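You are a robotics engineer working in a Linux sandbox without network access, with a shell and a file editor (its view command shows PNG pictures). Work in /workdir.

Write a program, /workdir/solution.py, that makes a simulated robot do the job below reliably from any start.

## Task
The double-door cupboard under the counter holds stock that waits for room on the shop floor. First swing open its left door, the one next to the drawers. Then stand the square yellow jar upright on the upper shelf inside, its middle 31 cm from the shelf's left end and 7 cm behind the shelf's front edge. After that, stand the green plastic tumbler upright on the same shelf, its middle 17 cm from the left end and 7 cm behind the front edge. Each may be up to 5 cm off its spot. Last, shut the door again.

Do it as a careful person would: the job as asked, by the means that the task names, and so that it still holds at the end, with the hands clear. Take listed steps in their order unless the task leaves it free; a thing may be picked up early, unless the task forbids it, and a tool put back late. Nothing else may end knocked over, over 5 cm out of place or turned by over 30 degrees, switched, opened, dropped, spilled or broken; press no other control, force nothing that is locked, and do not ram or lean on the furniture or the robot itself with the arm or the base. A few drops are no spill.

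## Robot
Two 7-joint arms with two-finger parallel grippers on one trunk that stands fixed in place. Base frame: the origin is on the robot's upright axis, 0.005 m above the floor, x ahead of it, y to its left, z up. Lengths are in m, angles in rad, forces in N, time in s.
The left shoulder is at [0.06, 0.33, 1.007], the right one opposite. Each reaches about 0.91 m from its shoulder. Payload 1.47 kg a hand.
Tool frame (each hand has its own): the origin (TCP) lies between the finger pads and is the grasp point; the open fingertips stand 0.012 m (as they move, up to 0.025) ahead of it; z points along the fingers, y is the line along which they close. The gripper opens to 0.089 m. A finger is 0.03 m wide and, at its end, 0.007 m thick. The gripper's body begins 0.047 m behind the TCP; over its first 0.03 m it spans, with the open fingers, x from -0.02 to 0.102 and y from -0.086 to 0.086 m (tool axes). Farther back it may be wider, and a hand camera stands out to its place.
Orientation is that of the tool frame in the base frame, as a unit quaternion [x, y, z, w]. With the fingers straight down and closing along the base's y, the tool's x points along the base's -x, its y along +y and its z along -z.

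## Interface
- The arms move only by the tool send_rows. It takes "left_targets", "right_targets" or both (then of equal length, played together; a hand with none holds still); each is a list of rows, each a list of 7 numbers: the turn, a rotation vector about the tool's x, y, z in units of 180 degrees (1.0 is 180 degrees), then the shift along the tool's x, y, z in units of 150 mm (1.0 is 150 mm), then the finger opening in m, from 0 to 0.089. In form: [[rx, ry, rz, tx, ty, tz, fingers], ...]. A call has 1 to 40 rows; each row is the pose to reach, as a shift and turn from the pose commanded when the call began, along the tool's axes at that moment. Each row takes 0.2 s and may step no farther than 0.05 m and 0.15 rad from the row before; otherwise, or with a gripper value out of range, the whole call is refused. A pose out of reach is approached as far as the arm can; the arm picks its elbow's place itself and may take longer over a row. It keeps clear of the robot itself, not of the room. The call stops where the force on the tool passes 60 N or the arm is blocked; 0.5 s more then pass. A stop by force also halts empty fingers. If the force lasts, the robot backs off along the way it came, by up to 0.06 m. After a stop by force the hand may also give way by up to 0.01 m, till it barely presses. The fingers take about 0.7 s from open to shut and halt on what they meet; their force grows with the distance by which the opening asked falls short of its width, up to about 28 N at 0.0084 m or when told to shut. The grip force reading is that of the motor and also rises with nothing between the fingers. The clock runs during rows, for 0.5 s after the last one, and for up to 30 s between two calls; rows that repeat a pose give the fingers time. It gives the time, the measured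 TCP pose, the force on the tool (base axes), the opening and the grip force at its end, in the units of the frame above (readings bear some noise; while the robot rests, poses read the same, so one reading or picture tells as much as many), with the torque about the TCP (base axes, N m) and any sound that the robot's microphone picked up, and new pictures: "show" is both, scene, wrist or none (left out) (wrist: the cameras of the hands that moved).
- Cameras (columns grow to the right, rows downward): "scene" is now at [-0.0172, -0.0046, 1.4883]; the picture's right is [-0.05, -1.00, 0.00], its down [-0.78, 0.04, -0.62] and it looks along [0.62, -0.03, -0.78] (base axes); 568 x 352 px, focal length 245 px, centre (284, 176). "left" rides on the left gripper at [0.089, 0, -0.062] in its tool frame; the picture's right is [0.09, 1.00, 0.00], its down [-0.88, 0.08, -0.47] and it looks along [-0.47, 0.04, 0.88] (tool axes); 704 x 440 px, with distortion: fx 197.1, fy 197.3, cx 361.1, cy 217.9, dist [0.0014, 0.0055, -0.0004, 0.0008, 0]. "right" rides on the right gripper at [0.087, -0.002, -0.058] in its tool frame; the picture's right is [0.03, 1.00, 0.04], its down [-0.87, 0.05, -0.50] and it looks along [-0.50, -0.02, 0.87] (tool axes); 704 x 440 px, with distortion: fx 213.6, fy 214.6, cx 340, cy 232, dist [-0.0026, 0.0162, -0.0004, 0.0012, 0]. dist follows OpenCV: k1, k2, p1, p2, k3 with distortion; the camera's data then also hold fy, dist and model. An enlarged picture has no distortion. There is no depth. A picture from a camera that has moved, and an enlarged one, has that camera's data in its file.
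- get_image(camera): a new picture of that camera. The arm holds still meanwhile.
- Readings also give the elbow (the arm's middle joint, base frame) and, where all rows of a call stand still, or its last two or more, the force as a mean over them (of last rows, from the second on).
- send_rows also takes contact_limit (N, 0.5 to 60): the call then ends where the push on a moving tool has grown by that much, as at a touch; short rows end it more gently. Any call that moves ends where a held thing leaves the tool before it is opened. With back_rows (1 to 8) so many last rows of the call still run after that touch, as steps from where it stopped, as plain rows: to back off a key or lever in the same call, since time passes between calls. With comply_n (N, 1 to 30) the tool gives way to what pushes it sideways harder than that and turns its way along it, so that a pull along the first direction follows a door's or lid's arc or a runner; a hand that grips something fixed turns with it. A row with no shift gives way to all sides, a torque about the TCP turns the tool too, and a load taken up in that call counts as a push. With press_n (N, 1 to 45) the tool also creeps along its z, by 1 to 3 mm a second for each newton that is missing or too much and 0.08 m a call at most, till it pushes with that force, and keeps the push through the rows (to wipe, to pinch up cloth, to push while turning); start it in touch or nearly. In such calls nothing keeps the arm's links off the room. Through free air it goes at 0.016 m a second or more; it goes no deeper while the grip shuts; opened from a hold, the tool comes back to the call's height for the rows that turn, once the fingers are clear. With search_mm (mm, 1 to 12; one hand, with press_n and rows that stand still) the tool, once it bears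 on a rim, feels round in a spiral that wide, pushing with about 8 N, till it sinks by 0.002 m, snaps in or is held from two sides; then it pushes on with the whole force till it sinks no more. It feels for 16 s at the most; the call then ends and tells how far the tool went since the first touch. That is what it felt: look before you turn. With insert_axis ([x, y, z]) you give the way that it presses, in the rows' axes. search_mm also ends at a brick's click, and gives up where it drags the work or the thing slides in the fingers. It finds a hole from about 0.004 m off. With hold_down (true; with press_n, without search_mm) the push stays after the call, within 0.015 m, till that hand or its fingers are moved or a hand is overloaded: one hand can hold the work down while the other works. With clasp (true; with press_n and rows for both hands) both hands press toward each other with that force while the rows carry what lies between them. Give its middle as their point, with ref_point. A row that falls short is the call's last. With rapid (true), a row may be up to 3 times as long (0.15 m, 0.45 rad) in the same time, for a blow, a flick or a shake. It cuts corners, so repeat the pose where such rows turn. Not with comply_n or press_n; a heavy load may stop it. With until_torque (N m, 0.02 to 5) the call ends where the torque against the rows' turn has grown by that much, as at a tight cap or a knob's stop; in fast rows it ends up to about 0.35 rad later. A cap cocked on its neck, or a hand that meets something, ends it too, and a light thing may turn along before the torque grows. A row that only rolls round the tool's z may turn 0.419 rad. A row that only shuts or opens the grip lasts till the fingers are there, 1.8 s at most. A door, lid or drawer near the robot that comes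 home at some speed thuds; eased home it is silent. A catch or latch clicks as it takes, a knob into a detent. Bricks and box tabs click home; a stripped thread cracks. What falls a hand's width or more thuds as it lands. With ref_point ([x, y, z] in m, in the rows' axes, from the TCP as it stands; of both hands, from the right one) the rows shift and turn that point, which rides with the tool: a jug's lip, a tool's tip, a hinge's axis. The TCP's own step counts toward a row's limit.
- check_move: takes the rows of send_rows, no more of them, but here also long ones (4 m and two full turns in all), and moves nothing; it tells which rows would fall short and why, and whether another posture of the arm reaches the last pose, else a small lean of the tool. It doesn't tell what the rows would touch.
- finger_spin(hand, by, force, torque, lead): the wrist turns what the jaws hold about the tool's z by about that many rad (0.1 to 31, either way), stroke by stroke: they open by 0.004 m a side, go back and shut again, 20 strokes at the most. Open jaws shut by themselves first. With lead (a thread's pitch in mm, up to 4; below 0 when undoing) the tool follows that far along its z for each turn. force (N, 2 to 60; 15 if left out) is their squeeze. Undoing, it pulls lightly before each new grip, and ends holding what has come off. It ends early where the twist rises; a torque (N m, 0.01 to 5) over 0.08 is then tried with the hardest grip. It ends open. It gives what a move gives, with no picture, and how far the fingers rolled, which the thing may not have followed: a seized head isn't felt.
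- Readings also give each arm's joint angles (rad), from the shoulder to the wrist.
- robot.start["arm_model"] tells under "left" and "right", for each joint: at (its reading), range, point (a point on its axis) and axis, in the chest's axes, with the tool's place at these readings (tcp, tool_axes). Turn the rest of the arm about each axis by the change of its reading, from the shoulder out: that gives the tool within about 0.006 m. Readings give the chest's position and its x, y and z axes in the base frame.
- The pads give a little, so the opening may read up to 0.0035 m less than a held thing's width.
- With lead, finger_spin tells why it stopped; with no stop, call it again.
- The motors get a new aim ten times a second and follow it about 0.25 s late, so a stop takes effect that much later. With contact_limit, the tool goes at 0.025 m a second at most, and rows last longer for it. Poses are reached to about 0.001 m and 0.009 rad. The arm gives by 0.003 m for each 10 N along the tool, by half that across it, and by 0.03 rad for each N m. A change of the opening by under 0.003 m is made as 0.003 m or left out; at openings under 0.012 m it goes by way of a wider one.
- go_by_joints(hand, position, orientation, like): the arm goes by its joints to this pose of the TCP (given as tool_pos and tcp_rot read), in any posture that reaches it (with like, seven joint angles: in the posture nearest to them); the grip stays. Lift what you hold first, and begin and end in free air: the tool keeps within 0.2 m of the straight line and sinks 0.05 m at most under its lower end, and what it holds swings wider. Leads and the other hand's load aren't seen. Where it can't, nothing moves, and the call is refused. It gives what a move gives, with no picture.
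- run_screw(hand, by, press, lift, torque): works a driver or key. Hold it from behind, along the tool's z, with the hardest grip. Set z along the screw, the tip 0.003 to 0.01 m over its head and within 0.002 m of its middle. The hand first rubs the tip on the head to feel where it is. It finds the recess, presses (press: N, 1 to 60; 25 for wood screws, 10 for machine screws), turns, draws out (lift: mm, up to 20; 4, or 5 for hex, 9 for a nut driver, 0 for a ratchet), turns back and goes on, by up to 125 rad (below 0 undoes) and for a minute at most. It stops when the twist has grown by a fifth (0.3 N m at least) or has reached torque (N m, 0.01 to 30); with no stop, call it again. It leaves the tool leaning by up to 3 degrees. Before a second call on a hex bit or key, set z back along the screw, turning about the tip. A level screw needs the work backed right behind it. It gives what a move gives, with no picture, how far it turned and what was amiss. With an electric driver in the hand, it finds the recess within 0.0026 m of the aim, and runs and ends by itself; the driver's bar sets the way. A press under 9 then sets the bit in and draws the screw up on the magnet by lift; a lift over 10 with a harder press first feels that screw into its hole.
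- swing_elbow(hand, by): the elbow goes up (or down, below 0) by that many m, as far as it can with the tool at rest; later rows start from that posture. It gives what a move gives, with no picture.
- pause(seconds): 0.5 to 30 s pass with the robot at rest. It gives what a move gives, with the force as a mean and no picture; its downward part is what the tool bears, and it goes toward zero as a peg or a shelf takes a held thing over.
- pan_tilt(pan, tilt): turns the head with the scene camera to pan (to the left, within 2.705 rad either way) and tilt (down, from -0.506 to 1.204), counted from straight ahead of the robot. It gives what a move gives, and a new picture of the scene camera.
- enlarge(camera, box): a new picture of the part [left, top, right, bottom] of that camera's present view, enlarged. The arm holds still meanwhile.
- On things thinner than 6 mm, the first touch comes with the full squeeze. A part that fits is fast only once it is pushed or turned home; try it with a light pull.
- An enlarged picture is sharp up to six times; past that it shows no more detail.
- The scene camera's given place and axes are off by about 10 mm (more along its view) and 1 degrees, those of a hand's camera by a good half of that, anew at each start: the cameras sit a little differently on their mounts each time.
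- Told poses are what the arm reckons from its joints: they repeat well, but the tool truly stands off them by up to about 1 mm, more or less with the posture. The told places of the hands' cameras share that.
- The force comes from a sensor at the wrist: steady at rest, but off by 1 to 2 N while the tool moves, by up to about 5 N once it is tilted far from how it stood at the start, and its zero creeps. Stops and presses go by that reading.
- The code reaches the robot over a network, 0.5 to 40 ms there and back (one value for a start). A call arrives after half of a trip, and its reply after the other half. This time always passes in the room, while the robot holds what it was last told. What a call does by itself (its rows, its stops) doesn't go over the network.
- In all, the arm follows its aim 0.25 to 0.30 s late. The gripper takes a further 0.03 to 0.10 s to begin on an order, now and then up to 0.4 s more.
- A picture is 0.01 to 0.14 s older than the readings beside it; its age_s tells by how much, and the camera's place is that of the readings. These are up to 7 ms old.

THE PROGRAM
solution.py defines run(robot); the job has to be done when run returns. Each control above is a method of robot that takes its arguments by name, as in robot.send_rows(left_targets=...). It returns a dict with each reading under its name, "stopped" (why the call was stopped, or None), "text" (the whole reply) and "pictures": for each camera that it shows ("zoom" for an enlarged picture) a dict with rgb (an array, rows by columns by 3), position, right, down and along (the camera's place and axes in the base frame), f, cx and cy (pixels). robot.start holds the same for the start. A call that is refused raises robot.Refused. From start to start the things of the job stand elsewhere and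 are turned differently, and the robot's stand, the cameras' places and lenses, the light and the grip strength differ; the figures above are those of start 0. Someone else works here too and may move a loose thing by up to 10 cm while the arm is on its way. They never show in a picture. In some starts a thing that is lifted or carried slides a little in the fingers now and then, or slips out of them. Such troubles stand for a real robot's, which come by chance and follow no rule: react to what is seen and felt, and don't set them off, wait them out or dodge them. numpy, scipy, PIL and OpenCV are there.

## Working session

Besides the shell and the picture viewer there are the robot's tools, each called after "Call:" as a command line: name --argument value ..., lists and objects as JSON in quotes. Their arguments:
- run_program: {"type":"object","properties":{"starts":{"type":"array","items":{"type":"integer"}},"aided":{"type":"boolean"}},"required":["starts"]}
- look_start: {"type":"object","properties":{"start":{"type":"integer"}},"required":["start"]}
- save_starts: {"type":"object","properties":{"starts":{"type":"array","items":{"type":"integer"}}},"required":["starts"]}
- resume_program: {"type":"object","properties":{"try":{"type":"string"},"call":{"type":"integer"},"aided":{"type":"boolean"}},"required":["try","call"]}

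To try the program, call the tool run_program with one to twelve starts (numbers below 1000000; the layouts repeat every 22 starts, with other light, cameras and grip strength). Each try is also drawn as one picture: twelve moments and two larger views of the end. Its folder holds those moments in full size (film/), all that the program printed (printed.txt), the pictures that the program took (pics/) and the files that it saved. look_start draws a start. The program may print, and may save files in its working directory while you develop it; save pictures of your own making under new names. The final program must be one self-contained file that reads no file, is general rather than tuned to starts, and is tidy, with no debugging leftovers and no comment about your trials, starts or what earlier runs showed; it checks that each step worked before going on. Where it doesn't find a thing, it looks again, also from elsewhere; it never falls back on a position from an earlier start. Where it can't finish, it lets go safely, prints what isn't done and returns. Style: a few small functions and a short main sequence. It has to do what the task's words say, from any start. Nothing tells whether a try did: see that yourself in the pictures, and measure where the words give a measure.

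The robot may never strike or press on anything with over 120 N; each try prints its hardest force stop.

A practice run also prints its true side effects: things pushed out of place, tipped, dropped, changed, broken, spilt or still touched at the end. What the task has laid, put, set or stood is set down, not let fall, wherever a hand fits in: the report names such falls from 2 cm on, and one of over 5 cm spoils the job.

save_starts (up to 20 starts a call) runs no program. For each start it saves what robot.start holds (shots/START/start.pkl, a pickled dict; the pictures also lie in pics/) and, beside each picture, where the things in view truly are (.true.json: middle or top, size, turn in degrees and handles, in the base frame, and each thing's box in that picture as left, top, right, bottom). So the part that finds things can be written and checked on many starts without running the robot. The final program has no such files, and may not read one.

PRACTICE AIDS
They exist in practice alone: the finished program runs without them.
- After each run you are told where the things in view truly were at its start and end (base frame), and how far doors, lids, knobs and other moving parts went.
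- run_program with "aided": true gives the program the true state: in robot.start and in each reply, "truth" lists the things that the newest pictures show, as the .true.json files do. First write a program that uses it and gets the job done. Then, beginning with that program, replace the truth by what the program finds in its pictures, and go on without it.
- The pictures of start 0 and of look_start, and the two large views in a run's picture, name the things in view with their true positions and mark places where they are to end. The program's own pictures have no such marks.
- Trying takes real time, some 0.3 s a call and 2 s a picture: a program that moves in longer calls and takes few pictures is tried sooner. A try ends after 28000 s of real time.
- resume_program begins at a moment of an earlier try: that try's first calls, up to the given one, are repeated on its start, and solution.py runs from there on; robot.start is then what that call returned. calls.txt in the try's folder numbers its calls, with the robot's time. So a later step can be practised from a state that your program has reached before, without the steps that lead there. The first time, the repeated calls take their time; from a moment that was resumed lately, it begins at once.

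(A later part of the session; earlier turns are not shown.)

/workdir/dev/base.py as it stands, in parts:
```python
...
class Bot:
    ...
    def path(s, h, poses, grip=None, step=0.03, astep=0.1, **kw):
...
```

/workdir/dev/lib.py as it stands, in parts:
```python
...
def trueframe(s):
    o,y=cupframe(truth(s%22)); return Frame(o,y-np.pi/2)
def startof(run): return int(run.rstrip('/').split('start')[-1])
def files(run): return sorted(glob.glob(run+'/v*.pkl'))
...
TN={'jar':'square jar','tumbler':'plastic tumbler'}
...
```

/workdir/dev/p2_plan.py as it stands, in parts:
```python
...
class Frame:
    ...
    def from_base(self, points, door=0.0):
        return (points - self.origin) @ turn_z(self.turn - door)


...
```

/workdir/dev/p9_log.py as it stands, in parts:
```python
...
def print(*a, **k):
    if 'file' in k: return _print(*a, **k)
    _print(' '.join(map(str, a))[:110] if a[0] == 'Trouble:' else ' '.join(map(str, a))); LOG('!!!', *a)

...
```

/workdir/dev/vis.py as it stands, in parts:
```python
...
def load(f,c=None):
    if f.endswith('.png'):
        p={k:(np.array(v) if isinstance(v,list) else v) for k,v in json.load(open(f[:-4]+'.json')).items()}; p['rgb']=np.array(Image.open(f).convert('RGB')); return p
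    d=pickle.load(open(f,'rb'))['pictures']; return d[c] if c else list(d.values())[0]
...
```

```bash
cd /workdir/dev; cat p8_tip.py p9_log.py ed.py lg.sh summ.py; sh lg.sh 014_start18 200 | sed -n 60,110p
```

```text
# ---- development only: lay each thing on its side once
_real_put, _tipped = put_down, set()
def put_down(body, plan):
    hand = plan.hand; load = body.loads[hand]; n = load.name; th = load.thing
    if n in _tipped: return _real_put(body, plan)
    _tipped.add(n); rng = np.random.default_rng(int(abs(th.foot[1])*1e5))
    for k in range(30):
        places = free_places(body.room, n); c = body.room.cupboard.to_base(np.add(places[rng.integers(len(places))], [0, .05, 0]))
        new = Thing(c+(LYING[n][1]*th.width+.005)*UP, th.width, th.height, rng.uniform(-3.14, 3.14), LYING[n][0]); new.foot[:2] -= new.axes[:2, 2]*th.height/2
        body.room.things[n] = new; g = pick_goal(body.room, n, 0, load.pitch); del body.room.things[n]
        p = body.planner(hand, False).follow(g)
        if p and p.cost < 1: break
    else: return _real_put(body, plan)
    body.travel(hand, p.path[4]); body.trace(hand, p.path[3:4], step=.004, slack=1); body.set_fingers(hand, OPEN); body.trace(hand, p.path[1::-1], step=.008)
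    raise Trouble('DEV laid the %s down' % n)


# ---- development logging
import pickle as _pickle, time as _time, traceback as _tb
np.set_printoptions(precision=3, suppress=True, linewidth=200)
_plain_run = run
_log = open('log.txt', 'w')
def LOG(*a): print(*a, file=_log, flush=True)

class _Spy:
    def __init__(s, robot):
        s._r, s.start, s.Refused, s.n, s.last = robot, robot.start, robot.Refused, 0, robot.start
    def __getattr__(s, name):
        def call(**kw):
            try: r = getattr(s._r, name)(**kw)
            except s.Refused as x:
                print('REFUSED', name, x); LOG('REFUSED', name, kw, x); raise
            s.n += 1
            who = '/'.join(f.name for f in _tb.extract_stack()[-6:-1] if f.name not in ('run', '<module>', 'wrapped', '<lambda>', 'call', 'attempt'))
            if 't' in r: s.last = r
            if r.get('pictures'):
                _pickle.dump({**s.last, **r, 'who': who}, open('v%03d_%s.pkl' % (s.n, list(r['pictures'])[0]), 'wb'))
            h = kw.get('hand') or ('left' if 'left_targets' in kw else 'right' if 'right_targets' in kw else None)
            tr = ' '.join(('door %s' % t['now']) if 'left d' in t['name'] else '%s %s t%s' % (t['name'][0], t['centre'], t['tilt']) for t in r.get('truth', []) if t['name'] in ('square jar', 'plastic tumbler', 'left double base unit door'))
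            if h:
                extra = {k: v for k, v in r.items() if not k.startswith(('left', 'right', 'chest', 'head')) and k not in ('stopped', 'text', 't', 'truth', 'pictures')}
                dq = ' dq %.2f' % np.abs(np.array(kw['like'])-r[h+'_joint angles']).max() if 'like' in kw else ''
                LOG(s.n, r['t'], who, h[0], r[h+'_tool_pos'], 'q', np.round(r[h+'_joint angles'], 2).tolist(), 'F', r[h+'_contact_force'], 'o', r[h+'_opening'], r[h+'_finger_force'], dq, (r['stopped'] or '')[:75], extra or '', tr)
            else: LOG(s.n, who, name, kw, tr)
            return r
        return call

def _wrap(cls, name, fmt):
    f = getattr(cls, name)
    def wrapped(self, *a, **k):
        t = _time.time(); r = f(self, *a, **k); LOG('   ', name, fmt(self, a, r), '%.1fs' % (_time.time()-t)); return r
    setattr(cls, name, wrapped)
_wrap(Planner, 'follow', lambda s, a, r: (s.hand, a[0].touch, round(float(a[0].pitch), 2), None if a[0].door is None else int(np.degrees(a[0].door[-1])), r and round(float(r.cost), 2)))
_wrap(Planner, 'route', lambda s, a, r: (s.hand, r and len(r)))
_wrap(Eyes, 'locate', lambda s, a, r: (a[1], r and (r.foot, round(r.width, 4), round(r.height, 4), round(np.degrees(r.turn), 1))))
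_wrap(Eyes, 'refine_cupboard', lambda s, a, r: (r, s.room.cupboard, s.mounts.ravel().round(4).tolist()))
def _wrapf(name, fmt):
    f = globals()[name]
    def wrapped(*a, **k):
        r = f(*a, **k); LOG('   ', name, fmt(a, r)); return r
    globals()[name] = wrapped
_wrapf('fit_thing', lambda a, r: '%s %s q%.2f' % (a[1], r[0].foot, r[1]))
_wrapf('door_angle', lambda a, r: '%.1f -> %s' % (np.degrees(a[2]), r and round(float(np.degrees(r)), 1)))
_print = print
def print(*a, **k):
    if 'file' in k: return _print(*a, **k)
    _print(' '.join(map(str, a))[:110] if a[0] == 'Trouble:' else ' '.join(map(str, a))); LOG('!!!', *a)

def run(robot):
    try: _plain_run(_Spy(robot))
    except Exception: print(_tb.format_exc()[-600:])
def sub(f,a,b):
    s=open(f).read(); assert s.count(a)==1,(f,a,s.count(a)); open(f,'w').write(s.replace(a,b))
def between(f,a,b,new):
    s=open(f).read(); i=s.index(a); j=s.index(b,i) if b else len(s); open(f,'w').write(s[:i]+new+s[j:])
sed 's/q \[[^]]*\]//; s/stopped in row.*as much as[^{]*/TOUCH /; s/{.stop[^}]*}//; s/np.float64//g; s/array//' /workdir/runs/$1/log.txt | grep -v "get_image" | cut -c1-${2:-190}
from lib import *
import re
for r in sorted(glob.glob('/workdir/runs/%s_*'%sys.argv[1]),key=startof):
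    L=open(r+'/log.txt').read().splitlines(); T=trueframe(startof(r)); out='%3d(%2d)'%(startof(r),startof(r)%22)
    txt='\n'.join(L)
    for k,n in (('s','jar'),('p','tumbler')):
        m=re.findall(r' %s (\[[^]]*\]) t(\d+)'%k,txt)
        if m: out+=' %s %s t%s/%d'%(n[0],np.int32(np.round((T.from_base(np.array(eval(m[-1][0])))-SPOTS[n])*1000))[:2],m[-1][1],max(int(a[1]) for a in m))
    F={}
    for l in L:
        m=re.match(r'\d+ [\d.]+ (\S+) .* F (\[[^]]*\])',l)
        if m: k='pull' if 'pull' in m[1] else 'push' if 'push' in m[1] else 'else'; F[k]=max(F.get(k,0),int(np.linalg.norm(eval(m[2]))))
    q=[float(a) for a in re.findall(r'fit_thing.* q([\d.]+)\n +locate \(\S+ \(',txt)]
    print(out,F,'minq',min(q,default=0),'dq',max(map(float,re.findall(r'dq ([\d.]+)',txt))),'door',' '.join(a+'>'+b for a,b in re.findall(r'door_angle (\d+)\S+ -> (\d+|None)',txt)[1:]),'pan',txt.count('pan_tilt'))
    for l in L:
        if l.startswith('!!!'): print('       ',l[4:150])
43 80.5 open_door/push_door/travel/go r [0.4237, -0.3297, 1.1901]  F [-0.1, -0.1, 0.1] o 0.0 21.9  dq 0.03   door 60.4 s [0.714, -0.235, 0.963] t0 p [0.785, 0.022, 0.961] t0
    door_angle 59.5 -> 60.5
    route ('right', 1) 0.0s
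45 81.6 clear_hands/travel/go r [0.4239, -0.3296, 1.1899]  F [0.0, -0.1, -0.1] o 0.0 22.3  dq 0.03   door 60.4 s [0.714, -0.235, 0.963] t0 p [0.785, 0.022, 0.961] t0
46 83.2 clear_hands/set_fingers r [0.424, -0.3296, 1.1899]  F [-0.1, -0.1, -0.1] o 0.0887 0.0    door 60.4 s [0.714, -0.235, 0.963] t0 p [0.785, 0.022, 0.961] t0
47 85.6 clear_hands/set_fingers l [0.4248, 0.3295, 1.1903]  F [-0.2, 0.2, 0.0] o 0.0887 0.1    door 60.4 s [0.714, -0.235, 0.963] t0 p [0.785, 0.022, 0.961] t0
    fit_thing jar [ 0.715 -0.236  0.903] q0.97
    fit_thing jar [0.869 0.61  0.902] q0.27
    fit_thing jar [0.922 0.374 0.902] q0.31
    fit_thing jar [0.908 0.388 0.902] q0.20
    fit_thing jar [0.784 0.019 0.902] q0.48
    locate ('jar', (([ 0.715, -0.236,  0.903]), (0.0806), (0.1217), (-14.9))) 6.7s
    fit_thing tumbler [0.785 0.021 0.902] q1.00
    locate ('tumbler', (([0.785, 0.021, 0.902]), (0.0766), (0.1182), (56.0))) 0.8s
    follow ('right', ('jar',), 0.45, None, 0.33) 0.4s
    follow ('right', ('jar',), 0.45, None, 0.2) 0.4s
    follow ('right', ('jar',), 0.45, None, 0.5) 0.3s
    follow ('left', ('jar',), 0.45, None, None) 0.5s
    follow ('left', ('jar',), 0.45, None, 0.32) 0.6s
    follow ('left', ('jar',), 0.45, None, 0.37) 0.5s
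51 95.3 stow/pick_up/set_fingers l [0.4248, 0.3295, 1.1903]  F [-0.5, 0.2, -0.1] o 0.0887 0.0    door 60.4 s [0.714, -0.235, 0.963] t0 p [0.785, 0.022, 0.961] t0
    route ('left', 2) 0.4s
52 98.0 stow/pick_up/travel/go l [0.5842, -0.0328, 1.1012]  F [-0.3, 0.4, -0.2] o 0.0887 0.0  dq 0.16   door 60.4 s [0.714, -0.235, 0.963] t0 p [0.785, 0.022, 0.961] t0
53 99.9 stow/pick_up/travel/go l [0.598, -0.2053, 1.075]  F [-0.2, 0.3, -0.5] o 0.0887 0.1  dq 0.02   door 60.4 s [0.714, -0.235, 0.963] t0 p [0.785, 0.022, 0.961] t0
    fit_thing jar [ 0.716 -0.235  0.902] q0.96
    fit_thing jar [0.801 0.059 0.902] q0.37
    locate ('jar', (([ 0.716, -0.235,  0.902]), (0.0809), (0.122), (-16.1))) 2.1s
    fit_thing tumbler [0.784 0.019 0.902] q0.97
    locate ('tumbler', (([0.784, 0.019, 0.902]), (0.0765), (0.1186), (35.0))) 0.4s
    follow ('left', ('jar',), 0.45, None, 0.31) 0.1s
55 103.1 stow/pick_up/trace/glide l [0.6915, -0.228, 1.0541]  F [-0.8, 0.2, -0.2] o 0.0887 0.0    door 60.4 s [0.714, -0.235, 0.963] t0 p [0.785, 0.022, 0.961] t0
    fit_thing jar [ 0.716 -0.234  0.902] q1.00
    fit_thing jar [ 0.707 -0.255  0.902] q0.31
    locate ('jar', (([ 0.716, -0.234,  0.902]), (0.0807), (0.1217), (-15.5))) 1.2s
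    fit_thing tumbler [0.784 0.018 0.902] q0.60
    fit_thing tumbler [0.731 0.1   0.933] q0.23
    fit_thing tumbler [0.731 0.1   0.933] q0.25
    fit_thing tumbler [0.728 0.098 0.933] q0.28
    fit_thing tumbler [ 0.769 -0.008  0.933] q0.72
    fit_thing tumbler [0.815 0.009 0.933] q0.20
    locate ('tumbler', (([0.784, 0.018, 0.902]), (0.0764), (0.1186), (7.9))) 2.9s
    follow ('left', ('jar',), 0.45, None, 0.32) 0.1s
57 109.1 stow/pick_up/trace/glide l [0.7066, -0.2314, 1.0338]  F [-0.2, 0.3, -0.3] o 0.0887 0.0    door 60.4 s [0.714, -0.235, 0.963] t0 p [0.785, 0.022, 0.961] t0
58 112.3 stow/pick_up/trace/glide l [0.7055, -0.2309, 0.9842]  F [-0.6, 0.1, -0.5] o 0.0887 0.0    door 60.4 s [0.714, -0.235, 0.963] t0 p [0.785, 0.022, 0.961] t0
    fit_thing jar [ 0.716 -0.234  0.902] q0.93
    locate ('jar', (([ 0.716, -0.234,  0.902]), (0.0809), (0.1214), (-15.5))) 0.9s
60 115.0 stow/pick_up/grasp/set_fingers l [0.7054, -0.231, 0.9845]  F [-0.3, -0.2, 0.1] o 0.0815 28.3    door 60.4 s [0.714, -0.235, 0.963] t0 p [0.785, 0.022, 0.961] t0
61 117.1 stow/pick_up/trace/glide l [0.7057, -0.2319, 1.0542]  F [-0.4, 0.0, 0.0] o 0.0307 3.3  stopped in row 7 (left hand): the held thing left the tool; the commanded p  door 60.4 s [0.716, -0.237,
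!!! Trouble: stopped in row 7 (left hand): the held thing left the tool; the commanded pose is now the measured one
    route ('right', 1) 0.0s
62 118.0 clear_hands/travel/go r [0.4243, -0.3302, 1.1901]  F [-0.2, 0.0, 0.0] o 0.0887 0.1  dq 0.03   door 60.4 s [0.716, -0.237, 0.963] t0 p [0.785, 0.022, 0.961] t0
```

```bash
cd /workdir/dev; cat lib.py dry.py t10.py; ls /workdir /workdir/tries 2>/dev/null | head -40
```

```text
import os,sys,glob,pickle,time,json
os.environ['OMP_NUM_THREADS']=os.environ['OPENBLAS_NUM_THREADS']='1'
from vis import truth,cupframe,save
for _f in ('p1_arm','p2_plan','p3_body','p4_eyes','p5_job'): exec(compile(open(f'/workdir/dev/{_f}.py').read(),f'/workdir/dev/{_f}.py','exec'))
np.set_printoptions(precision=3,suppress=True,linewidth=200)
ST=pickle.load(open('/workdir/shots/0/start.pkl','rb'))
class _R: start=ST
BODY=Body(_R,Room())
def mkview(f,mounts,cam=None):
    d=pickle.load(open(f,'rb')); BODY.reading=d; cam=cam or list(d['pictures'])[0]
    v=View(cam,d['pictures'][cam],BODY,mounts); v.d=d; v.f=f; return v
def trueframe(s):
    o,y=cupframe(truth(s%22)); return Frame(o,y-np.pi/2)
def startof(run): return int(run.rstrip('/').split('start')[-1])
def files(run): return sorted(glob.glob(run+'/v*.pkl'))
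def drawedges(v,E,vals,sc=1,gain=1):
    im=cv2.resize(np.uint8(np.clip(v.rgb*gain,0,255)),None,fx=sc,fy=sc)
    cv2.drawContours(im,cv2.findContours(np.uint8(cv2.resize(v.free,None,fx=sc,fy=sc)<.5),cv2.RETR_LIST,1)[0],-1,(0,0,255))
    for w,k,draw in E:
        if w is v:
            for p in (draw(vals).mean(0)+.5)*sc-.5: cv2.circle(im,tuple(np.int32(p.round()).tolist()),1,(255,0,0),-1)
    return im
TN={'jar':'square jar','tumbler':'plastic tumbler'}
def tr(v,name):
    t=[t for t in v.d['truth'] if t['name']==TN[name]]
    return t and Thing(np.r_[t[0]['centre'][:2],t[0]['foot_top_z'][0]],t[0]['size'][0],t[0]['size'][2],np.radians(t[0]['yaw']))
def crop(v,name,th,gain=1,z=1.3):
    vals=np.r_[th.foot,th.width,th.height,th.turn]; E=outline_edges(v,name,vals,th.tilt); p=E[2](vals).mean(0); c=p.mean(0); R=np.abs(p-c).max()*z+1
    M=np.array([[100/R,0,100-c[0]*100/R],[0,100/R,100-c[1]*100/R]]); im=cv2.warpAffine(np.uint8(np.clip(v.rgb*gain,0,255)),M,(200,200))
    for a in p@M[:,:2]+M[:,2]: cv2.circle(im,tuple(np.int32(a.round()).tolist()),1,(255,0,0),-1)
    return im

import re
def calib(run):
    l=[l for l in open(run+'/log.txt') if 'refine_cupboard (True' in l][-1].replace('np.float64','').replace('array','')
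    o=eval(re.search(r'origin=\((\[[^]]*\])',l)[1]); t=eval(re.search(r'turn=(\([^)]*\))',l)[1]); m=eval(re.search(r'\), (\[[^]]*\])\)',l)[1])
    return Frame(np.array(o),t),np.reshape(m,(3,6))
def eyes_for(run):
    e=Eyes(BODY); e.room.cupboard,e.mounts[:]=calib(run); e.room.things={}; return e
"""kinematic dry run: perfect robot, perfect eyes"""
from lib import *
import lib
class Fake:
    class Refused(Exception): pass
    def __init__(s,start):
        s.start=pickle.load(open(f'/workdir/shots/{start}/start.pkl','rb')); s.body=None; s.n=0; s.dist=0
    def setq(s,h,q):
        t,a,_=s.body.arms[h].forward(q); s.n+=1
        return {h+'_joint angles':np.array(q),h+'_tool_pos':t[0],h+'_tcp_rot':Rotation.from_matrix(a[0]).as_quat(),'stopped':None}
    def go_by_joints(s,hand,position,like,orientation): return s.setq(hand,np.array(like))
class DBody(Body):
    width=0
    def trace(s,hand,path,*a,**k): s.reading.update(s.robot.setq(hand,path[-1]))
    def shift(s,*a,**k): return 'touch'
    def set_fingers(s,h,o): s.grip[h]=o; s.reading[h+'_opening']=o if o else s.near(h)
    def near(s,h):
        t=s.pose(h)[0]
        for th in s.room.things.values():
            if np.linalg.norm(th.on_axis(.08)-t)<.04: return th.width
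        return .011 if np.linalg.norm(s.room.cupboard.to_base(HANDLE,s.room.door)-t)<.02 else 0
class DEyes:
    def __init__(s,b): s.room=b.room
    def look(s,*a): return []
    def refine_cupboard(s,*a): pass
    def find_door(s): return s.room.door
    def locate(s,v,n): return s.room.things.get(n)
def make(s):
    r=Fake(s); b=DBody(r,Room()); r.body=b; clear_hands(b); b.room.cupboard=trueframe(s); T=truth(s)
    for n in SPOTS:
        t=T[TN[n]]; b.room.things[n]=Thing(np.r_[t['centre'][:2],t['foot_top_z'][0]],t['size'][0],t['size'][2],np.radians(t['yaw']))
    return b,DEyes(b)
def dstow(b,e,n):
    out=''
    for _ in range(3):
        pick,put=plan_transfer(b,n); th=b.room.things[n]; out+=' %s%.2f(%.1f+%.1f)'%(pick.hand[0],pick.goal.pitch,pick.cost,put.cost)
        try: pick_up(b,e,n,pick); put_down(b,put)
        except Trouble as x: raise Trouble(out+' '+str(x))
        p=b.room.cupboard.from_base(put.goal.points[2]); p[2]=0 if p[2]>0 else -.38
        y=b.pose(put.hand)[1][:,1]
        b.room.things[n]=Thing(b.room.cupboard.to_base(p),th.width,th.height,bearing(y)); b.travel(put.hand,REST)
        if on_spot(b.room,n): return out
    raise Trouble(out+' loops')
if __name__=='__main__':
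  for s in eval(sys.argv[1]):
    b,e=make(s); t=time.time(); out='%d'%s
    try:
        open_door(b,e); out+=' door %d'%np.degrees(b.room.door); clear_hands(b)
        for n in SPOTS: out+=' '+n+dstow(b,e,n)
        shut_door(b,e)
    except Trouble as x: out+=' TROUBLE %s'%x
    print(out,'%.0fs'%(time.time()-t),b.robot.n,flush=True)
from dry import *
mode=sys.argv[1]; rng=np.random.default_rng(int(sys.argv[2]))
for s in eval(sys.argv[3]):
  for n in SPOTS:
    b,e=make(s); t=time.time(); room=b.room; room.door=widest_door(room); th=room.things[n]; C=room.cupboard
    if n=='tumbler': room.things['jar']=replace(room.things['jar'],foot=C.to_base(SPOTS['jar']),turn=facing(room))
    del room.things[n]
    while True:
        foot=th.foot+turn_z(rng.uniform(0,6.28))@[rng.uniform(.05,.1),0,0]
        if mode=='lie':
            new=Thing(foot+LYING[n][1]*th.width*UP,th.width,th.height,rng.uniform(-3.14,3.14),LYING[n][0]); new.foot[:2]-=new.axes[:2,2]*th.height/2
        else: new=replace(th,foot=foot)
        g=room.gaps(foot+.045*UP,room.door); g.pop('counter')
        if C.from_base(foot)[1]>.02 and min(g.values())>.044 and min(g[k] for k in ('scale','scale front','jug'))>.06 and g.get('tumbler',1)>.07: break
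    room.things[n]=new; out='%d %s %s %s'%(s,n[0],C.from_base(foot)[:2],'%d'%np.degrees((new.turn-bearing(foot)+np.pi)%(2*np.pi)-np.pi))
    try: out+=dstow(b,e,n)
    except Trouble as x: out+=' TROUBLE %s'%x
    print(out,'%.0fs'%(time.time()-t),flush=True)
/workdir:
__pycache__
dev
pics
runs
shots
solution.py
start0
```

```bash
cd /workdir/dev; sh lg.sh 014_start18 260 | sed -n 110,400p | grep -v "fit_thing\|follow\|route" | sed 's/door 60.4//' | head -50
```

```text
62 118.0 clear_hands/travel/go r [0.4243, -0.3302, 1.1901]  F [-0.2, 0.0, 0.0] o 0.0887 0.1  dq 0.03    s [0.716, -0.237, 0.963] t0 p [0.785, 0.022, 0.961] t0
63 120.1 clear_hands/travel/go l [0.6649, -0.0721, 1.0946]  F [-0.3, -0.1, -0.2] o 0.0 22.8  dq 0.01    s [0.716, -0.237, 0.963] t0 p [0.785, 0.022, 0.961] t0
64 122.2 clear_hands/travel/go l [0.4913, 0.2325, 1.1704]  F [-0.3, -0.3, -0.4] o 0.0 22.7  dq 0.01    s [0.716, -0.237, 0.963] t0 p [0.785, 0.022, 0.961] t0
65 123.4 clear_hands/travel/go l [0.4242, 0.3297, 1.1904]  F [-0.5, 0.0, -0.3] o 0.0 22.5  dq 0.00    s [0.716, -0.237, 0.963] t0 p [0.785, 0.022, 0.961] t0
66 125.2 clear_hands/set_fingers l [0.4243, 0.3299, 1.1904]  F [-0.5, 0.0, -0.4] o 0.0887 0.0     s [0.716, -0.237, 0.963] t0 p [0.785, 0.022, 0.961] t0
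    locate ('jar', (([ 0.717, -0.239,  0.903]), (0.0808), (0.1218), (78.2))) 7.2s
    locate ('tumbler', (([0.785, 0.021, 0.902]), (0.0765), (0.1185), (25.8))) 0.7s
70 133.7 stow/pick_up/set_fingers r [0.4241, -0.3301, 1.1899]  F [-0.1, -0.1, -0.1] o 0.0887 0.0     s [0.716, -0.237, 0.963] t0 p [0.785, 0.022, 0.961] t0
71 136.5 stow/pick_up/travel/go r [0.663, -0.3329, 1.0747]  F [0.3, -0.1, 0.1] o 0.0887 0.0  dq 0.03    s [0.716, -0.237, 0.963] t0 p [0.785, 0.022, 0.961] t0
72 138.4 stow/pick_up/travel/go r [0.6915, -0.3565, 1.0742]  F [-0.2, -0.1, -0.4] o 0.0887 0.1  dq 0.03    s [0.716, -0.237, 0.963] t0 p [0.785, 0.022, 0.961] t0
    locate ('jar', (([ 0.716, -0.238,  0.902]), (0.0805), (0.122), (-12.0))) 4.2s
    locate ('tumbler', (([0.784, 0.018, 0.902]), (0.0764), (0.1185), (-1.3))) 1.2s
74 142.3 stow/pick_up/trace/glide r [0.7114, -0.2632, 1.054]  F [-0.1, -0.2, -0.2] o 0.0887 0.1     s [0.716, -0.237, 0.963] t0 p [0.785, 0.022, 0.961] t0
    locate ('jar', (([ 0.716, -0.236,  0.902]), (0.0808), (0.1217), (-11.8))) 3.5s
    locate ('tumbler', (([0.783, 0.019, 0.902]), (0.0762), (0.1183), (-22.7))) 0.6s
76 146.6 stow/pick_up/trace/glide r [0.7132, -0.2457, 1.034]  F [0.0, -0.2, -0.1] o 0.0887 0.1     s [0.716, -0.237, 0.963] t0 p [0.785, 0.022, 0.961] t0
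77 149.8 stow/pick_up/trace/glide r [0.7138, -0.2471, 0.9847]  F [0.0, -0.1, -0.1] o 0.0887 0.0     s [0.716, -0.237, 0.963] t0 p [0.785, 0.022, 0.961] t0
    locate ('jar', (([ 0.716, -0.237,  0.902]), (0.0807), (0.1217), (-11.8))) 2.8s
79 153.4 stow/pick_up/grasp/set_fingers r [0.7137, -0.247, 0.9847]  F [-0.2, -0.2, 0.0] o 0.0815 28.1     s [0.716, -0.237, 0.963] t0 p [0.785, 0.022, 0.961] t0
80 155.8 stow/pick_up/trace/glide r [0.7137, -0.2462, 1.054]  F [0.2, -0.1, 0.0] o 0.0487 3.2  stopped in row 7 (right hand): the held thing left the tool; the commanded    s [0.705, -0.224, 0.963] t0 p [0.785, 0.022, 0.961] t0
!!! Trouble: stopped in row 7 (right hand): the held thing left the tool; the commanded pose is now the measured one
81 156.8 clear_hands/travel/go r [0.714, -0.2462, 1.0539]  F [0.2, -0.2, -0.1] o 0.0 22.7  dq 0.96 stopped (right hand): the held thing left the tool; the commanded pose is n   s [0.705, -0.224, 0.963] t0 p [0.785, 0.022, 0.961] t0
!!! Trouble: stopped (right hand): the held thing left the tool; the commanded pose is now the measured one
82 159.0 clear_hands/travel/go r [0.6645, -0.2568, 1.0639]  F [-0.1, -0.2, -0.1] o 0.0 22.5  dq 0.01    s [0.678, -0.232, 0.963] t0 p [0.785, 0.022, 0.961] t0
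83 161.3 clear_hands/travel/go r [0.4236, -0.3302, 1.1906]  F [0.1, -0.4, 0.1] o 0.0 22.7  dq 0.00    s [0.678, -0.232, 0.963] t0 p [0.785, 0.022, 0.961] t0
84 162.9 clear_hands/set_fingers r [0.4238, -0.3301, 1.1908]  F [0.0, -0.2, -0.1] o 0.0887 0.1     s [0.678, -0.232, 0.963] t0 p [0.785, 0.022, 0.961] t0
    locate ('jar', (([ 0.678, -0.233,  0.903]), (0.081), (0.1219), (82.8))) 5.5s
    locate ('tumbler', (([0.785, 0.021, 0.902]), (0.0761), (0.1184), (24.3))) 0.7s
88 171.0 stow/pick_up/set_fingers r [0.4238, -0.3301, 1.1908]  F [0.0, -0.2, 0.0] o 0.0887 0.1     s [0.678, -0.232, 0.963] t0 p [0.785, 0.022, 0.961] t0
89 173.8 stow/pick_up/travel/go r [0.6448, -0.3376, 1.0725]  F [-0.2, -0.2, -0.1] o 0.0887 0.0  dq 0.04    s [0.678, -0.232, 0.963] t0 p [0.785, 0.022, 0.961] t0
90 175.3 stow/pick_up/travel/go r [0.6627, -0.3533, 1.0748]  F [-0.1, -0.6, -0.1] o 0.0887 0.0  dq 0.02    s [0.678, -0.232, 0.963] t0 p [0.785, 0.022, 0.961] t0
    locate ('jar', (([ 0.677, -0.232,  0.902]), (0.0806), (0.1219), (-6.4))) 1.7s
    locate ('tumbler', (([0.784, 0.02 , 0.902]), (0.076), (0.1182), (-30.3))) 0.3s
92 178.7 stow/pick_up/trace/glide r [0.675, -0.2581, 1.0531]  F [0.5, -0.5, -0.2] o 0.0887 0.1     s [0.678, -0.232, 0.963] t0 p [0.785, 0.022, 0.961] t0
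    locate ('jar', (([ 0.677, -0.231,  0.902]), (0.0807), (0.1216), (-5.7))) 1.2s
    locate ('tumbler', (([0.783, 0.02 , 0.902]), (0.0759), (0.1177), (-12.1))) 0.3s
94 182.2 stow/pick_up/trace/glide r [0.6764, -0.2402, 1.034]  F [0.1, -0.2, 0.0] o 0.0887 0.1     s [0.678, -0.232, 0.963] t0 p [0.785, 0.022, 0.961] t0
95 185.4 stow/pick_up/trace/glide r [0.6755, -0.2414, 0.9835]  F [0.1, -0.3, 0.0] o 0.0887 0.1     s [0.678, -0.232, 0.963] t0 p [0.785, 0.022, 0.961] t0
    locate ('jar', (([ 0.677, -0.231,  0.902]), (0.0807), (0.1218), (-5.4))) 4.6s
97 189.0 stow/pick_up/grasp/set_fingers r [0.6756, -0.2412, 0.9846]  F [0.1, -0.1, 0.0] o 0.0815 27.9     s [0.677, -0.231, 0.963] t0 p [0.785, 0.022, 0.961] t0
98 191.0 stow/pick_up/trace/glide r [0.6753, -0.2409, 1.0537]  F [0.2, -0.3, -6.6] o 0.0815 28.3     s [0.676, -0.231, 1.032] t0 p [0.785, 0.022, 0.961] t0
99 193.3 put_down/travel/trace/glide r [0.682, -0.2152, 1.0297]  F [0.6, -0.8, -6.3] o 0.0815 27.9     s [0.683, -0.21, 1.007] t11 p [0.785, 0.022, 0.961] t0
100 194.6 put_down/travel/trace/glide r [0.6876, -0.1913, 1.0277]  F [0.0, 0.2, -5.9] o 0.0815 27.7     s [0.69, -0.19, 1.004] t23 p [0.785, 0.022, 0.961] t0
101 195.6 put_down/travel/trace/go r [0.6874, -0.1935, 1.0279]  F [0.2, 0.0, -6.3] o 0.0815 28.1  dq 0.01    s [0.69, -0.192, 1.004] t23 p [0.785, 0.022, 0.961] t0
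102 196.7 put_down/travel/trace/glide r [0.6926, -0.1775, 1.0506]  F [0.2, 0.0, -6.1] o 0.0815 28.2     s [0.697, -0.18, 1.027] t33 p [0.785, 0.022, 0.961] t0
103 197.9 put_down/travel/trace/glide r [0.6889, -0.1549, 1.0208]  F [0.2, -0.1, -6.2] o 0.0815 27.7     s [0.694, -0.161, 0.999] t42 p [0.785, 0.022, 0.961] t0
104 199.0 put_down/travel/trace/glide r [0.6854, -0.1376, 1.01]  F [0.3, 0.1, -6.1] o 0.0815 28.4     s [0.692, -0.146, 0.989] t50 p [0.785, 0.022, 0.961] t0
105 200.1 put_down/travel/trace/go r [0.6854, -0.1372, 1.0095]  F [0.2, 0.1, -6.3] o 0.0815 27.9  dq 0.01    s [0.692, -0.146, 0.988] t50 p [0.785, 0.022, 0.961] t0
106 201.4 put_down/travel/trace/glide r [0.6812, -0.1236, 1.0133]  F [0.1, -0.1, -6.4] o 0.0815 27.6     s [0.69, -0.134, 0.994] t59 p [0.785, 0.022, 0.961] t0
107 202.3 put_down/travel/trace/go r [0.6822, -0.1237, 1.0137]  F [0.3, -0.2, -6.3] o 0.0815 27.7  dq 0.01    s [0.69, -0.135, 0.994] t59 p [0.785, 0.022, 0.961] t0
```

```bash
cd /workdir/dev; ls /workdir/runs | tr '\n' ' '; cat > t11.py <<'E'
from lib import *
seen={}
for r in sorted(glob.glob('/workdir/runs/0*_start*')):
    s=startof(r)%22
    fs=files(r)
    if not fs or int(os.path.basename(r)[:3])<9: continue
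    T=trueframe(s)
    for f in fs[-6:]:
        d=pickle.load(open(f,'rb'))
        for t in d.get('truth',[]):
            if 'centre' not in t: continue
            p=T.from_base(np.array(t['centre']))
            if 0<p[0]<.9 and 0.03<p[1]<.6 and -.4<p[2]<-.05 and t['name'] not in TN.values(): seen.setdefault(s,{})[t['name']]=p.round(2).tolist()
for s in sorted(seen): print(s,seen[s])
E
python3 t11.py
```

```text
002_start1 004_start4 005_start0 007_start10 008_start10 008_start4 009_start0 009_start1 009_start11 009_start2 009_start3 009_start5 009_start6 009_start7 009_start8 009_start9 010_start12 010_start18 010_start20 010_start26 011_start13 011_start14 011_start15 011_start16 012_start0 012_start1 012_start12 012_start17 012_start18 012_start19 012_start20 012_start21 012_start7 012_start8 013_start0 013_start18 013_start20 013_start3 013_start5 013_start9 014_start0 014_start18 014_start20 014_start3 014_start5 014_start9 5 {'donated plate': [0.65, 0.22, -0.37]}
```

```bash
cd /workdir/dev; sed -n '/^97 /,/^135 /p' /workdir/runs/014_start18/log.txt | grep -v "fit_thing" | sed 's/door 60.4//; s/F \[[^]]*\]//; s/p \[.*//' | cut -c1-220 | head -50
```

```text
97 189.0 stow/pick_up/grasp/set_fingers r [0.6756, -0.2412, 0.9846] q [-1.03, 1.05, 1.29, 1.59, 0.16, 1.0, -1.59]  o 0.0815 27.9     s [0.677, -0.231, 0.963] t0 
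98 191.0 stow/pick_up/trace/glide r [0.6753, -0.2409, 1.0537] q [-1.03, 0.97, 1.35, 1.5, 0.19, 1.1, -1.51]  o 0.0815 28.3     s [0.676, -0.231, 1.032] t0 
    follow ('right', ('jar',), 0.45, None, None) 0.6s
    follow ('right', ('jar',), 0.45, None, 0.22) 0.6s
    route ('right', 3) 0.6s
99 193.3 put_down/travel/trace/glide r [0.682, -0.2152, 1.0297] q [-0.89, 0.91, 1.25, 1.44, 0.07, 1.12, -1.47]  o 0.0815 27.9     s [0.683, -0.21, 1.007] t11 
100 194.6 put_down/travel/trace/glide r [0.6876, -0.1913, 1.0277] q [-0.76, 0.83, 1.18, 1.37, -0.05, 1.15, -1.43]  o 0.0815 27.7     s [0.69, -0.19, 1.004] t23 
101 195.6 put_down/travel/trace/go r [0.6874, -0.1935, 1.0279] q [-0.69, 0.73, 1.02, 1.37, 0.12, 1.15, -1.51]  o 0.0815 28.1  dq 0.01    s [0.69, -0.192, 1.004] t23 
102 196.7 put_down/travel/trace/glide r [0.6926, -0.1775, 1.0506] q [-0.58, 0.67, 0.98, 1.31, 0.0, 1.18, -1.47]  o 0.0815 28.2     s [0.697, -0.18, 1.027] t33 
103 197.9 put_down/travel/trace/glide r [0.6889, -0.1549, 1.0208] q [-0.45, 0.68, 0.91, 1.29, -0.14, 1.2, -1.46]  o 0.0815 27.7     s [0.694, -0.161, 0.999] t42 
104 199.0 put_down/travel/trace/glide r [0.6854, -0.1376, 1.01] q [-0.35, 0.66, 0.86, 1.27, -0.26, 1.22, -1.45]  o 0.0815 28.4     s [0.692, -0.146, 0.989] t50 
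105 200.1 put_down/travel/trace/go r [0.6854, -0.1372, 1.0095] q [-0.18, 0.59, 0.58, 1.26, -0.06, 1.21, -1.56]  o 0.0815 27.9  dq 0.01    s [0.692, -0.146, 0.988] t50 
106 201.4 put_down/travel/trace/glide r [0.6812, -0.1236, 1.0133] q [-0.09, 0.56, 0.55, 1.27, -0.19, 1.2, -1.54]  o 0.0815 27.6     s [0.69, -0.134, 0.994] t59 
107 202.3 put_down/travel/trace/go r [0.6822, -0.1237, 1.0137] q [0.01, 0.54, 0.39, 1.26, -0.1, 1.21, -1.6]  o 0.0815 27.7  dq 0.01    s [0.69, -0.135, 0.994] t59 
108 203.3 put_down/travel/trace/glide r [0.678, -0.1096, 1.0337] q [0.09, 0.52, 0.38, 1.23, -0.22, 1.24, -1.59]  o 0.0815 27.5     s [0.689, -0.122, 1.017] t67 
109 204.3 put_down/travel/trace/go r [0.6785, -0.1098, 1.0326] q [0.2, 0.5, 0.22, 1.24, -0.14, 1.22, -1.63]  o 0.0815 27.9  dq 0.03    s [0.689, -0.122, 1.015] t67 
110 205.3 put_down/travel/trace/glide r [0.6736, -0.0948, 1.02] q [0.28, 0.52, 0.2, 1.24, -0.27, 1.24, -1.66]  o 0.0815 27.8     s [0.686, -0.108, 1.005] t74 
111 206.2 put_down/travel/trace/go r [0.6737, -0.0945, 1.0189] q [0.37, 0.52, 0.06, 1.24, -0.19, 1.22, -1.7]  o 0.0815 27.9  dq 0.03    s [0.686, -0.108, 1.004] t74 
112 207.3 put_down/travel/trace/glide r [0.6672, -0.0777, 1.018] q [0.46, 0.53, 0.05, 1.24, -0.34, 1.25, -1.72]  o 0.0815 28.0     s [0.682, -0.092, 1.005] t82 
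113 208.3 put_down/travel/trace/go r [0.6672, -0.0783, 1.017] q [0.55, 0.53, -0.09, 1.24, -0.26, 1.23, -1.76]  o 0.0815 27.8  dq 0.07    s [0.682, -0.092, 1.004] t82 
114 209.6 put_down/travel/trace/glide r [0.6598, -0.0589, 1.0288] q [0.63, 0.53, -0.1, 1.23, -0.4, 1.26, -1.78]  o 0.0815 28.3     s [0.663, -0.062, 0.988] t27 
115 210.6 put_down/travel/trace/go r [0.6594, -0.0597, 1.0277] q [0.76, 0.54, -0.29, 1.25, -0.29, 1.23, -1.84]  o 0.0815 28.1  dq 0.05    s [0.663, -0.062, 0.986] t27 
116 214.8 stow/put_down/trace/glide r [0.6605, -0.0599, 0.9606] q [0.76, 0.56, -0.28, 1.4, -0.32, 1.06, -1.77]  o 0.0815 28.0     s [0.678, -0.075, 0.945] t88 
117 216.8 stow/put_down/set_fingers r [0.66, -0.0601, 0.9608] q [0.76, 0.56, -0.28, 1.4, -0.32, 1.07, -1.77]  o 0.0887 0.1     s [0.681, -0.074, 0.943] t89 
118 219.2 stow/put_down/trace/glide r [0.6521, -0.0536, 1.0254] q [0.76, 0.52, -0.26, 1.27, -0.31, 1.23, -1.81]  o 0.0887 0.1     s [0.681, -0.074, 0.943] t89 
119 221.4 stow/put_down/trace/glide r [0.6519, -0.0535, 1.0878] q [0.74, 0.56, -0.25, 1.04, -0.29, 1.41, -1.88]  o 0.0887 0.1     s [0.681, -0.074, 0.943] t89 
!!! Trouble: DEV laid the jar down
    route ('right', 2) 0.7s
120 224.3 clear_hands/travel/go r [0.4758, -0.2757, 1.1736] q [0.17, -0.75, -0.03, 2.46, -0.04, 0.62, -0.34]  o 0.0887 0.1  dq 0.01    s [0.681, -0.074, 0.943] t89 
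121 225.6 clear_hands/travel/go r [0.4241, -0.3297, 1.1903] q [0.0, -1.1, 0.0, 2.75, 0.0, 0.4, -0.0]  o 0.0887 0.1  dq 0.01    s [0.681, -0.074, 0.943] t89 
122 stow/find_things/look_around/look get_image {'camera': 'scene'}  s [0.681, -0.074, 0.943] t89 
123 stow/find_things/look_around/look get_image {'camera': 'right'}  s [0.681, -0.074, 0.943] t89 
124 stow/find_things/look_around/look get_image {'camera': 'left'}  s [0.681, -0.074, 0.943] t89 
    locate ('jar', (array([ 0.727, -0.112,  0.942]), np.float64(0.0806), np.float64(0.1204), np.float64(140.8))) 19.0s
    locate ('tumbler', (array([0.785, 0.021, 0.902]), np.float64(0.076), np.float64(0.1181), np.float64(-2.2))) 0.8s
    follow ('right', ('jar',), 0.45, None, 0.21) 0.3s
    follow ('right', ('jar',), 0.45, None, 0.66) 0.3s
    follow ('left', ('jar',), 0.45, None, 0.39) 0.3s
    follow ('left', ('jar',), 0.45, None, 0.41) 0.2s
125 242.7 stow/pick_up/set_fingers l [0.4243, 0.3299, 1.1904] q [0.0, -1.1, -0.0, 2.75, -0.0, 0.4, 0.0]  o 0.0887 0.0     s [0.681, -0.074, 0.943] t89 
    route ('left', 2) 0.4s
126 245.9 stow/pick_up/travel/go l [0.6021, 0.0616, 1.1166] q [0.66, 0.08, -0.3, 1.7, 0.37, 0.92, 1.84]  o 0.0887 0.1  dq 0.14    s [0.681, -0.074, 0.943] t89 
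127 247.7 stow/pick_up/travel/go l [0.6568, -0.0554, 1.0829] q [1.03, 0.6, -0.75, 1.18, 0.56, 1.08, 2.76]  o 0.0887 0.0  dq 0.01    s [0.681, -0.074, 0.943] t89 
128 stow/pick_up/aim_again/look get_image {'camera': 'left'}  s [0.681, -0.074, 0.943] t89 
    locate ('jar', (array([ 0.729, -0.11 ,  0.943]), np.float64(0.0805), np.float64(0.1206), np.float64(140.5))) 4.5s
    locate ('tumbler', (array([0.787, 0.023, 0.902]), np.float64(0.0761), np.float64(0.1191), np.float64(21.6))) 0.4s
    follow ('left', ('jar',), 0.45, None, 0.39) 0.1s
129 254.1 stow/pick_up/trace/glide l [0.6588, -0.0527, 1.0225] q [1.06, 0.6, -0.72, 1.35, 0.59, 0.92, 2.7]  o 0.0887 0.1     s [0.681, -0.074, 0.943] t89 
130 stow/pick_up/aim_again/look get_image {'camera': 'left'}  s [0.681, -0.074, 0.943] t89 
    locate ('jar', (array([ 0.728, -0.11 ,  0.943]), np.float64(0.081), np.float64(0.1199), np.float64(140.5))) 5.0s
```

```bash
cd /workdir/dev; cat > t11.py <<'E'
from lib import *
ims={}
for r in sorted(glob.glob('/workdir/runs/0*_start*')):
    s=startof(r)%22
    if int(os.path.basename(r)[:3])<8 or s in ims or not os.path.exists(r+'/log.txt'): continue
    L=[l for l in open(r+'/log.txt') if re.match(r'\d+ stow/look ',l)]
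    if not L: continue
    f=glob.glob(r+'/v%03d_*'%int(L[0].split()[0]))[0]
    d=pickle.load(open(f,'rb')); im=np.float32(list(d['pictures'].values())[0]['rgb'])
    im=cv2.resize(np.uint8(255*(im/255)**.6),(300,188),interpolation=cv2.INTER_AREA); cv2.putText(im,str(s),(5,20),0,.7,(255,0,0),2); ims[s]=im
L=[ims[s] for s in sorted(ims)]; L+=[L[0]*0]*(-len(L)%5)
cv2.imwrite('m.png',np.vstack([np.hstack(L[i:i+5]) for i in range(0,len(L),5)])[...,::-1]); print(sorted(ims))
E
python3 t11.py
```

```text
[0, 1, 3, 5, 7, 8, 9, 12, 13, 14, 15, 16, 17, 18, 19, 20, 21]
```

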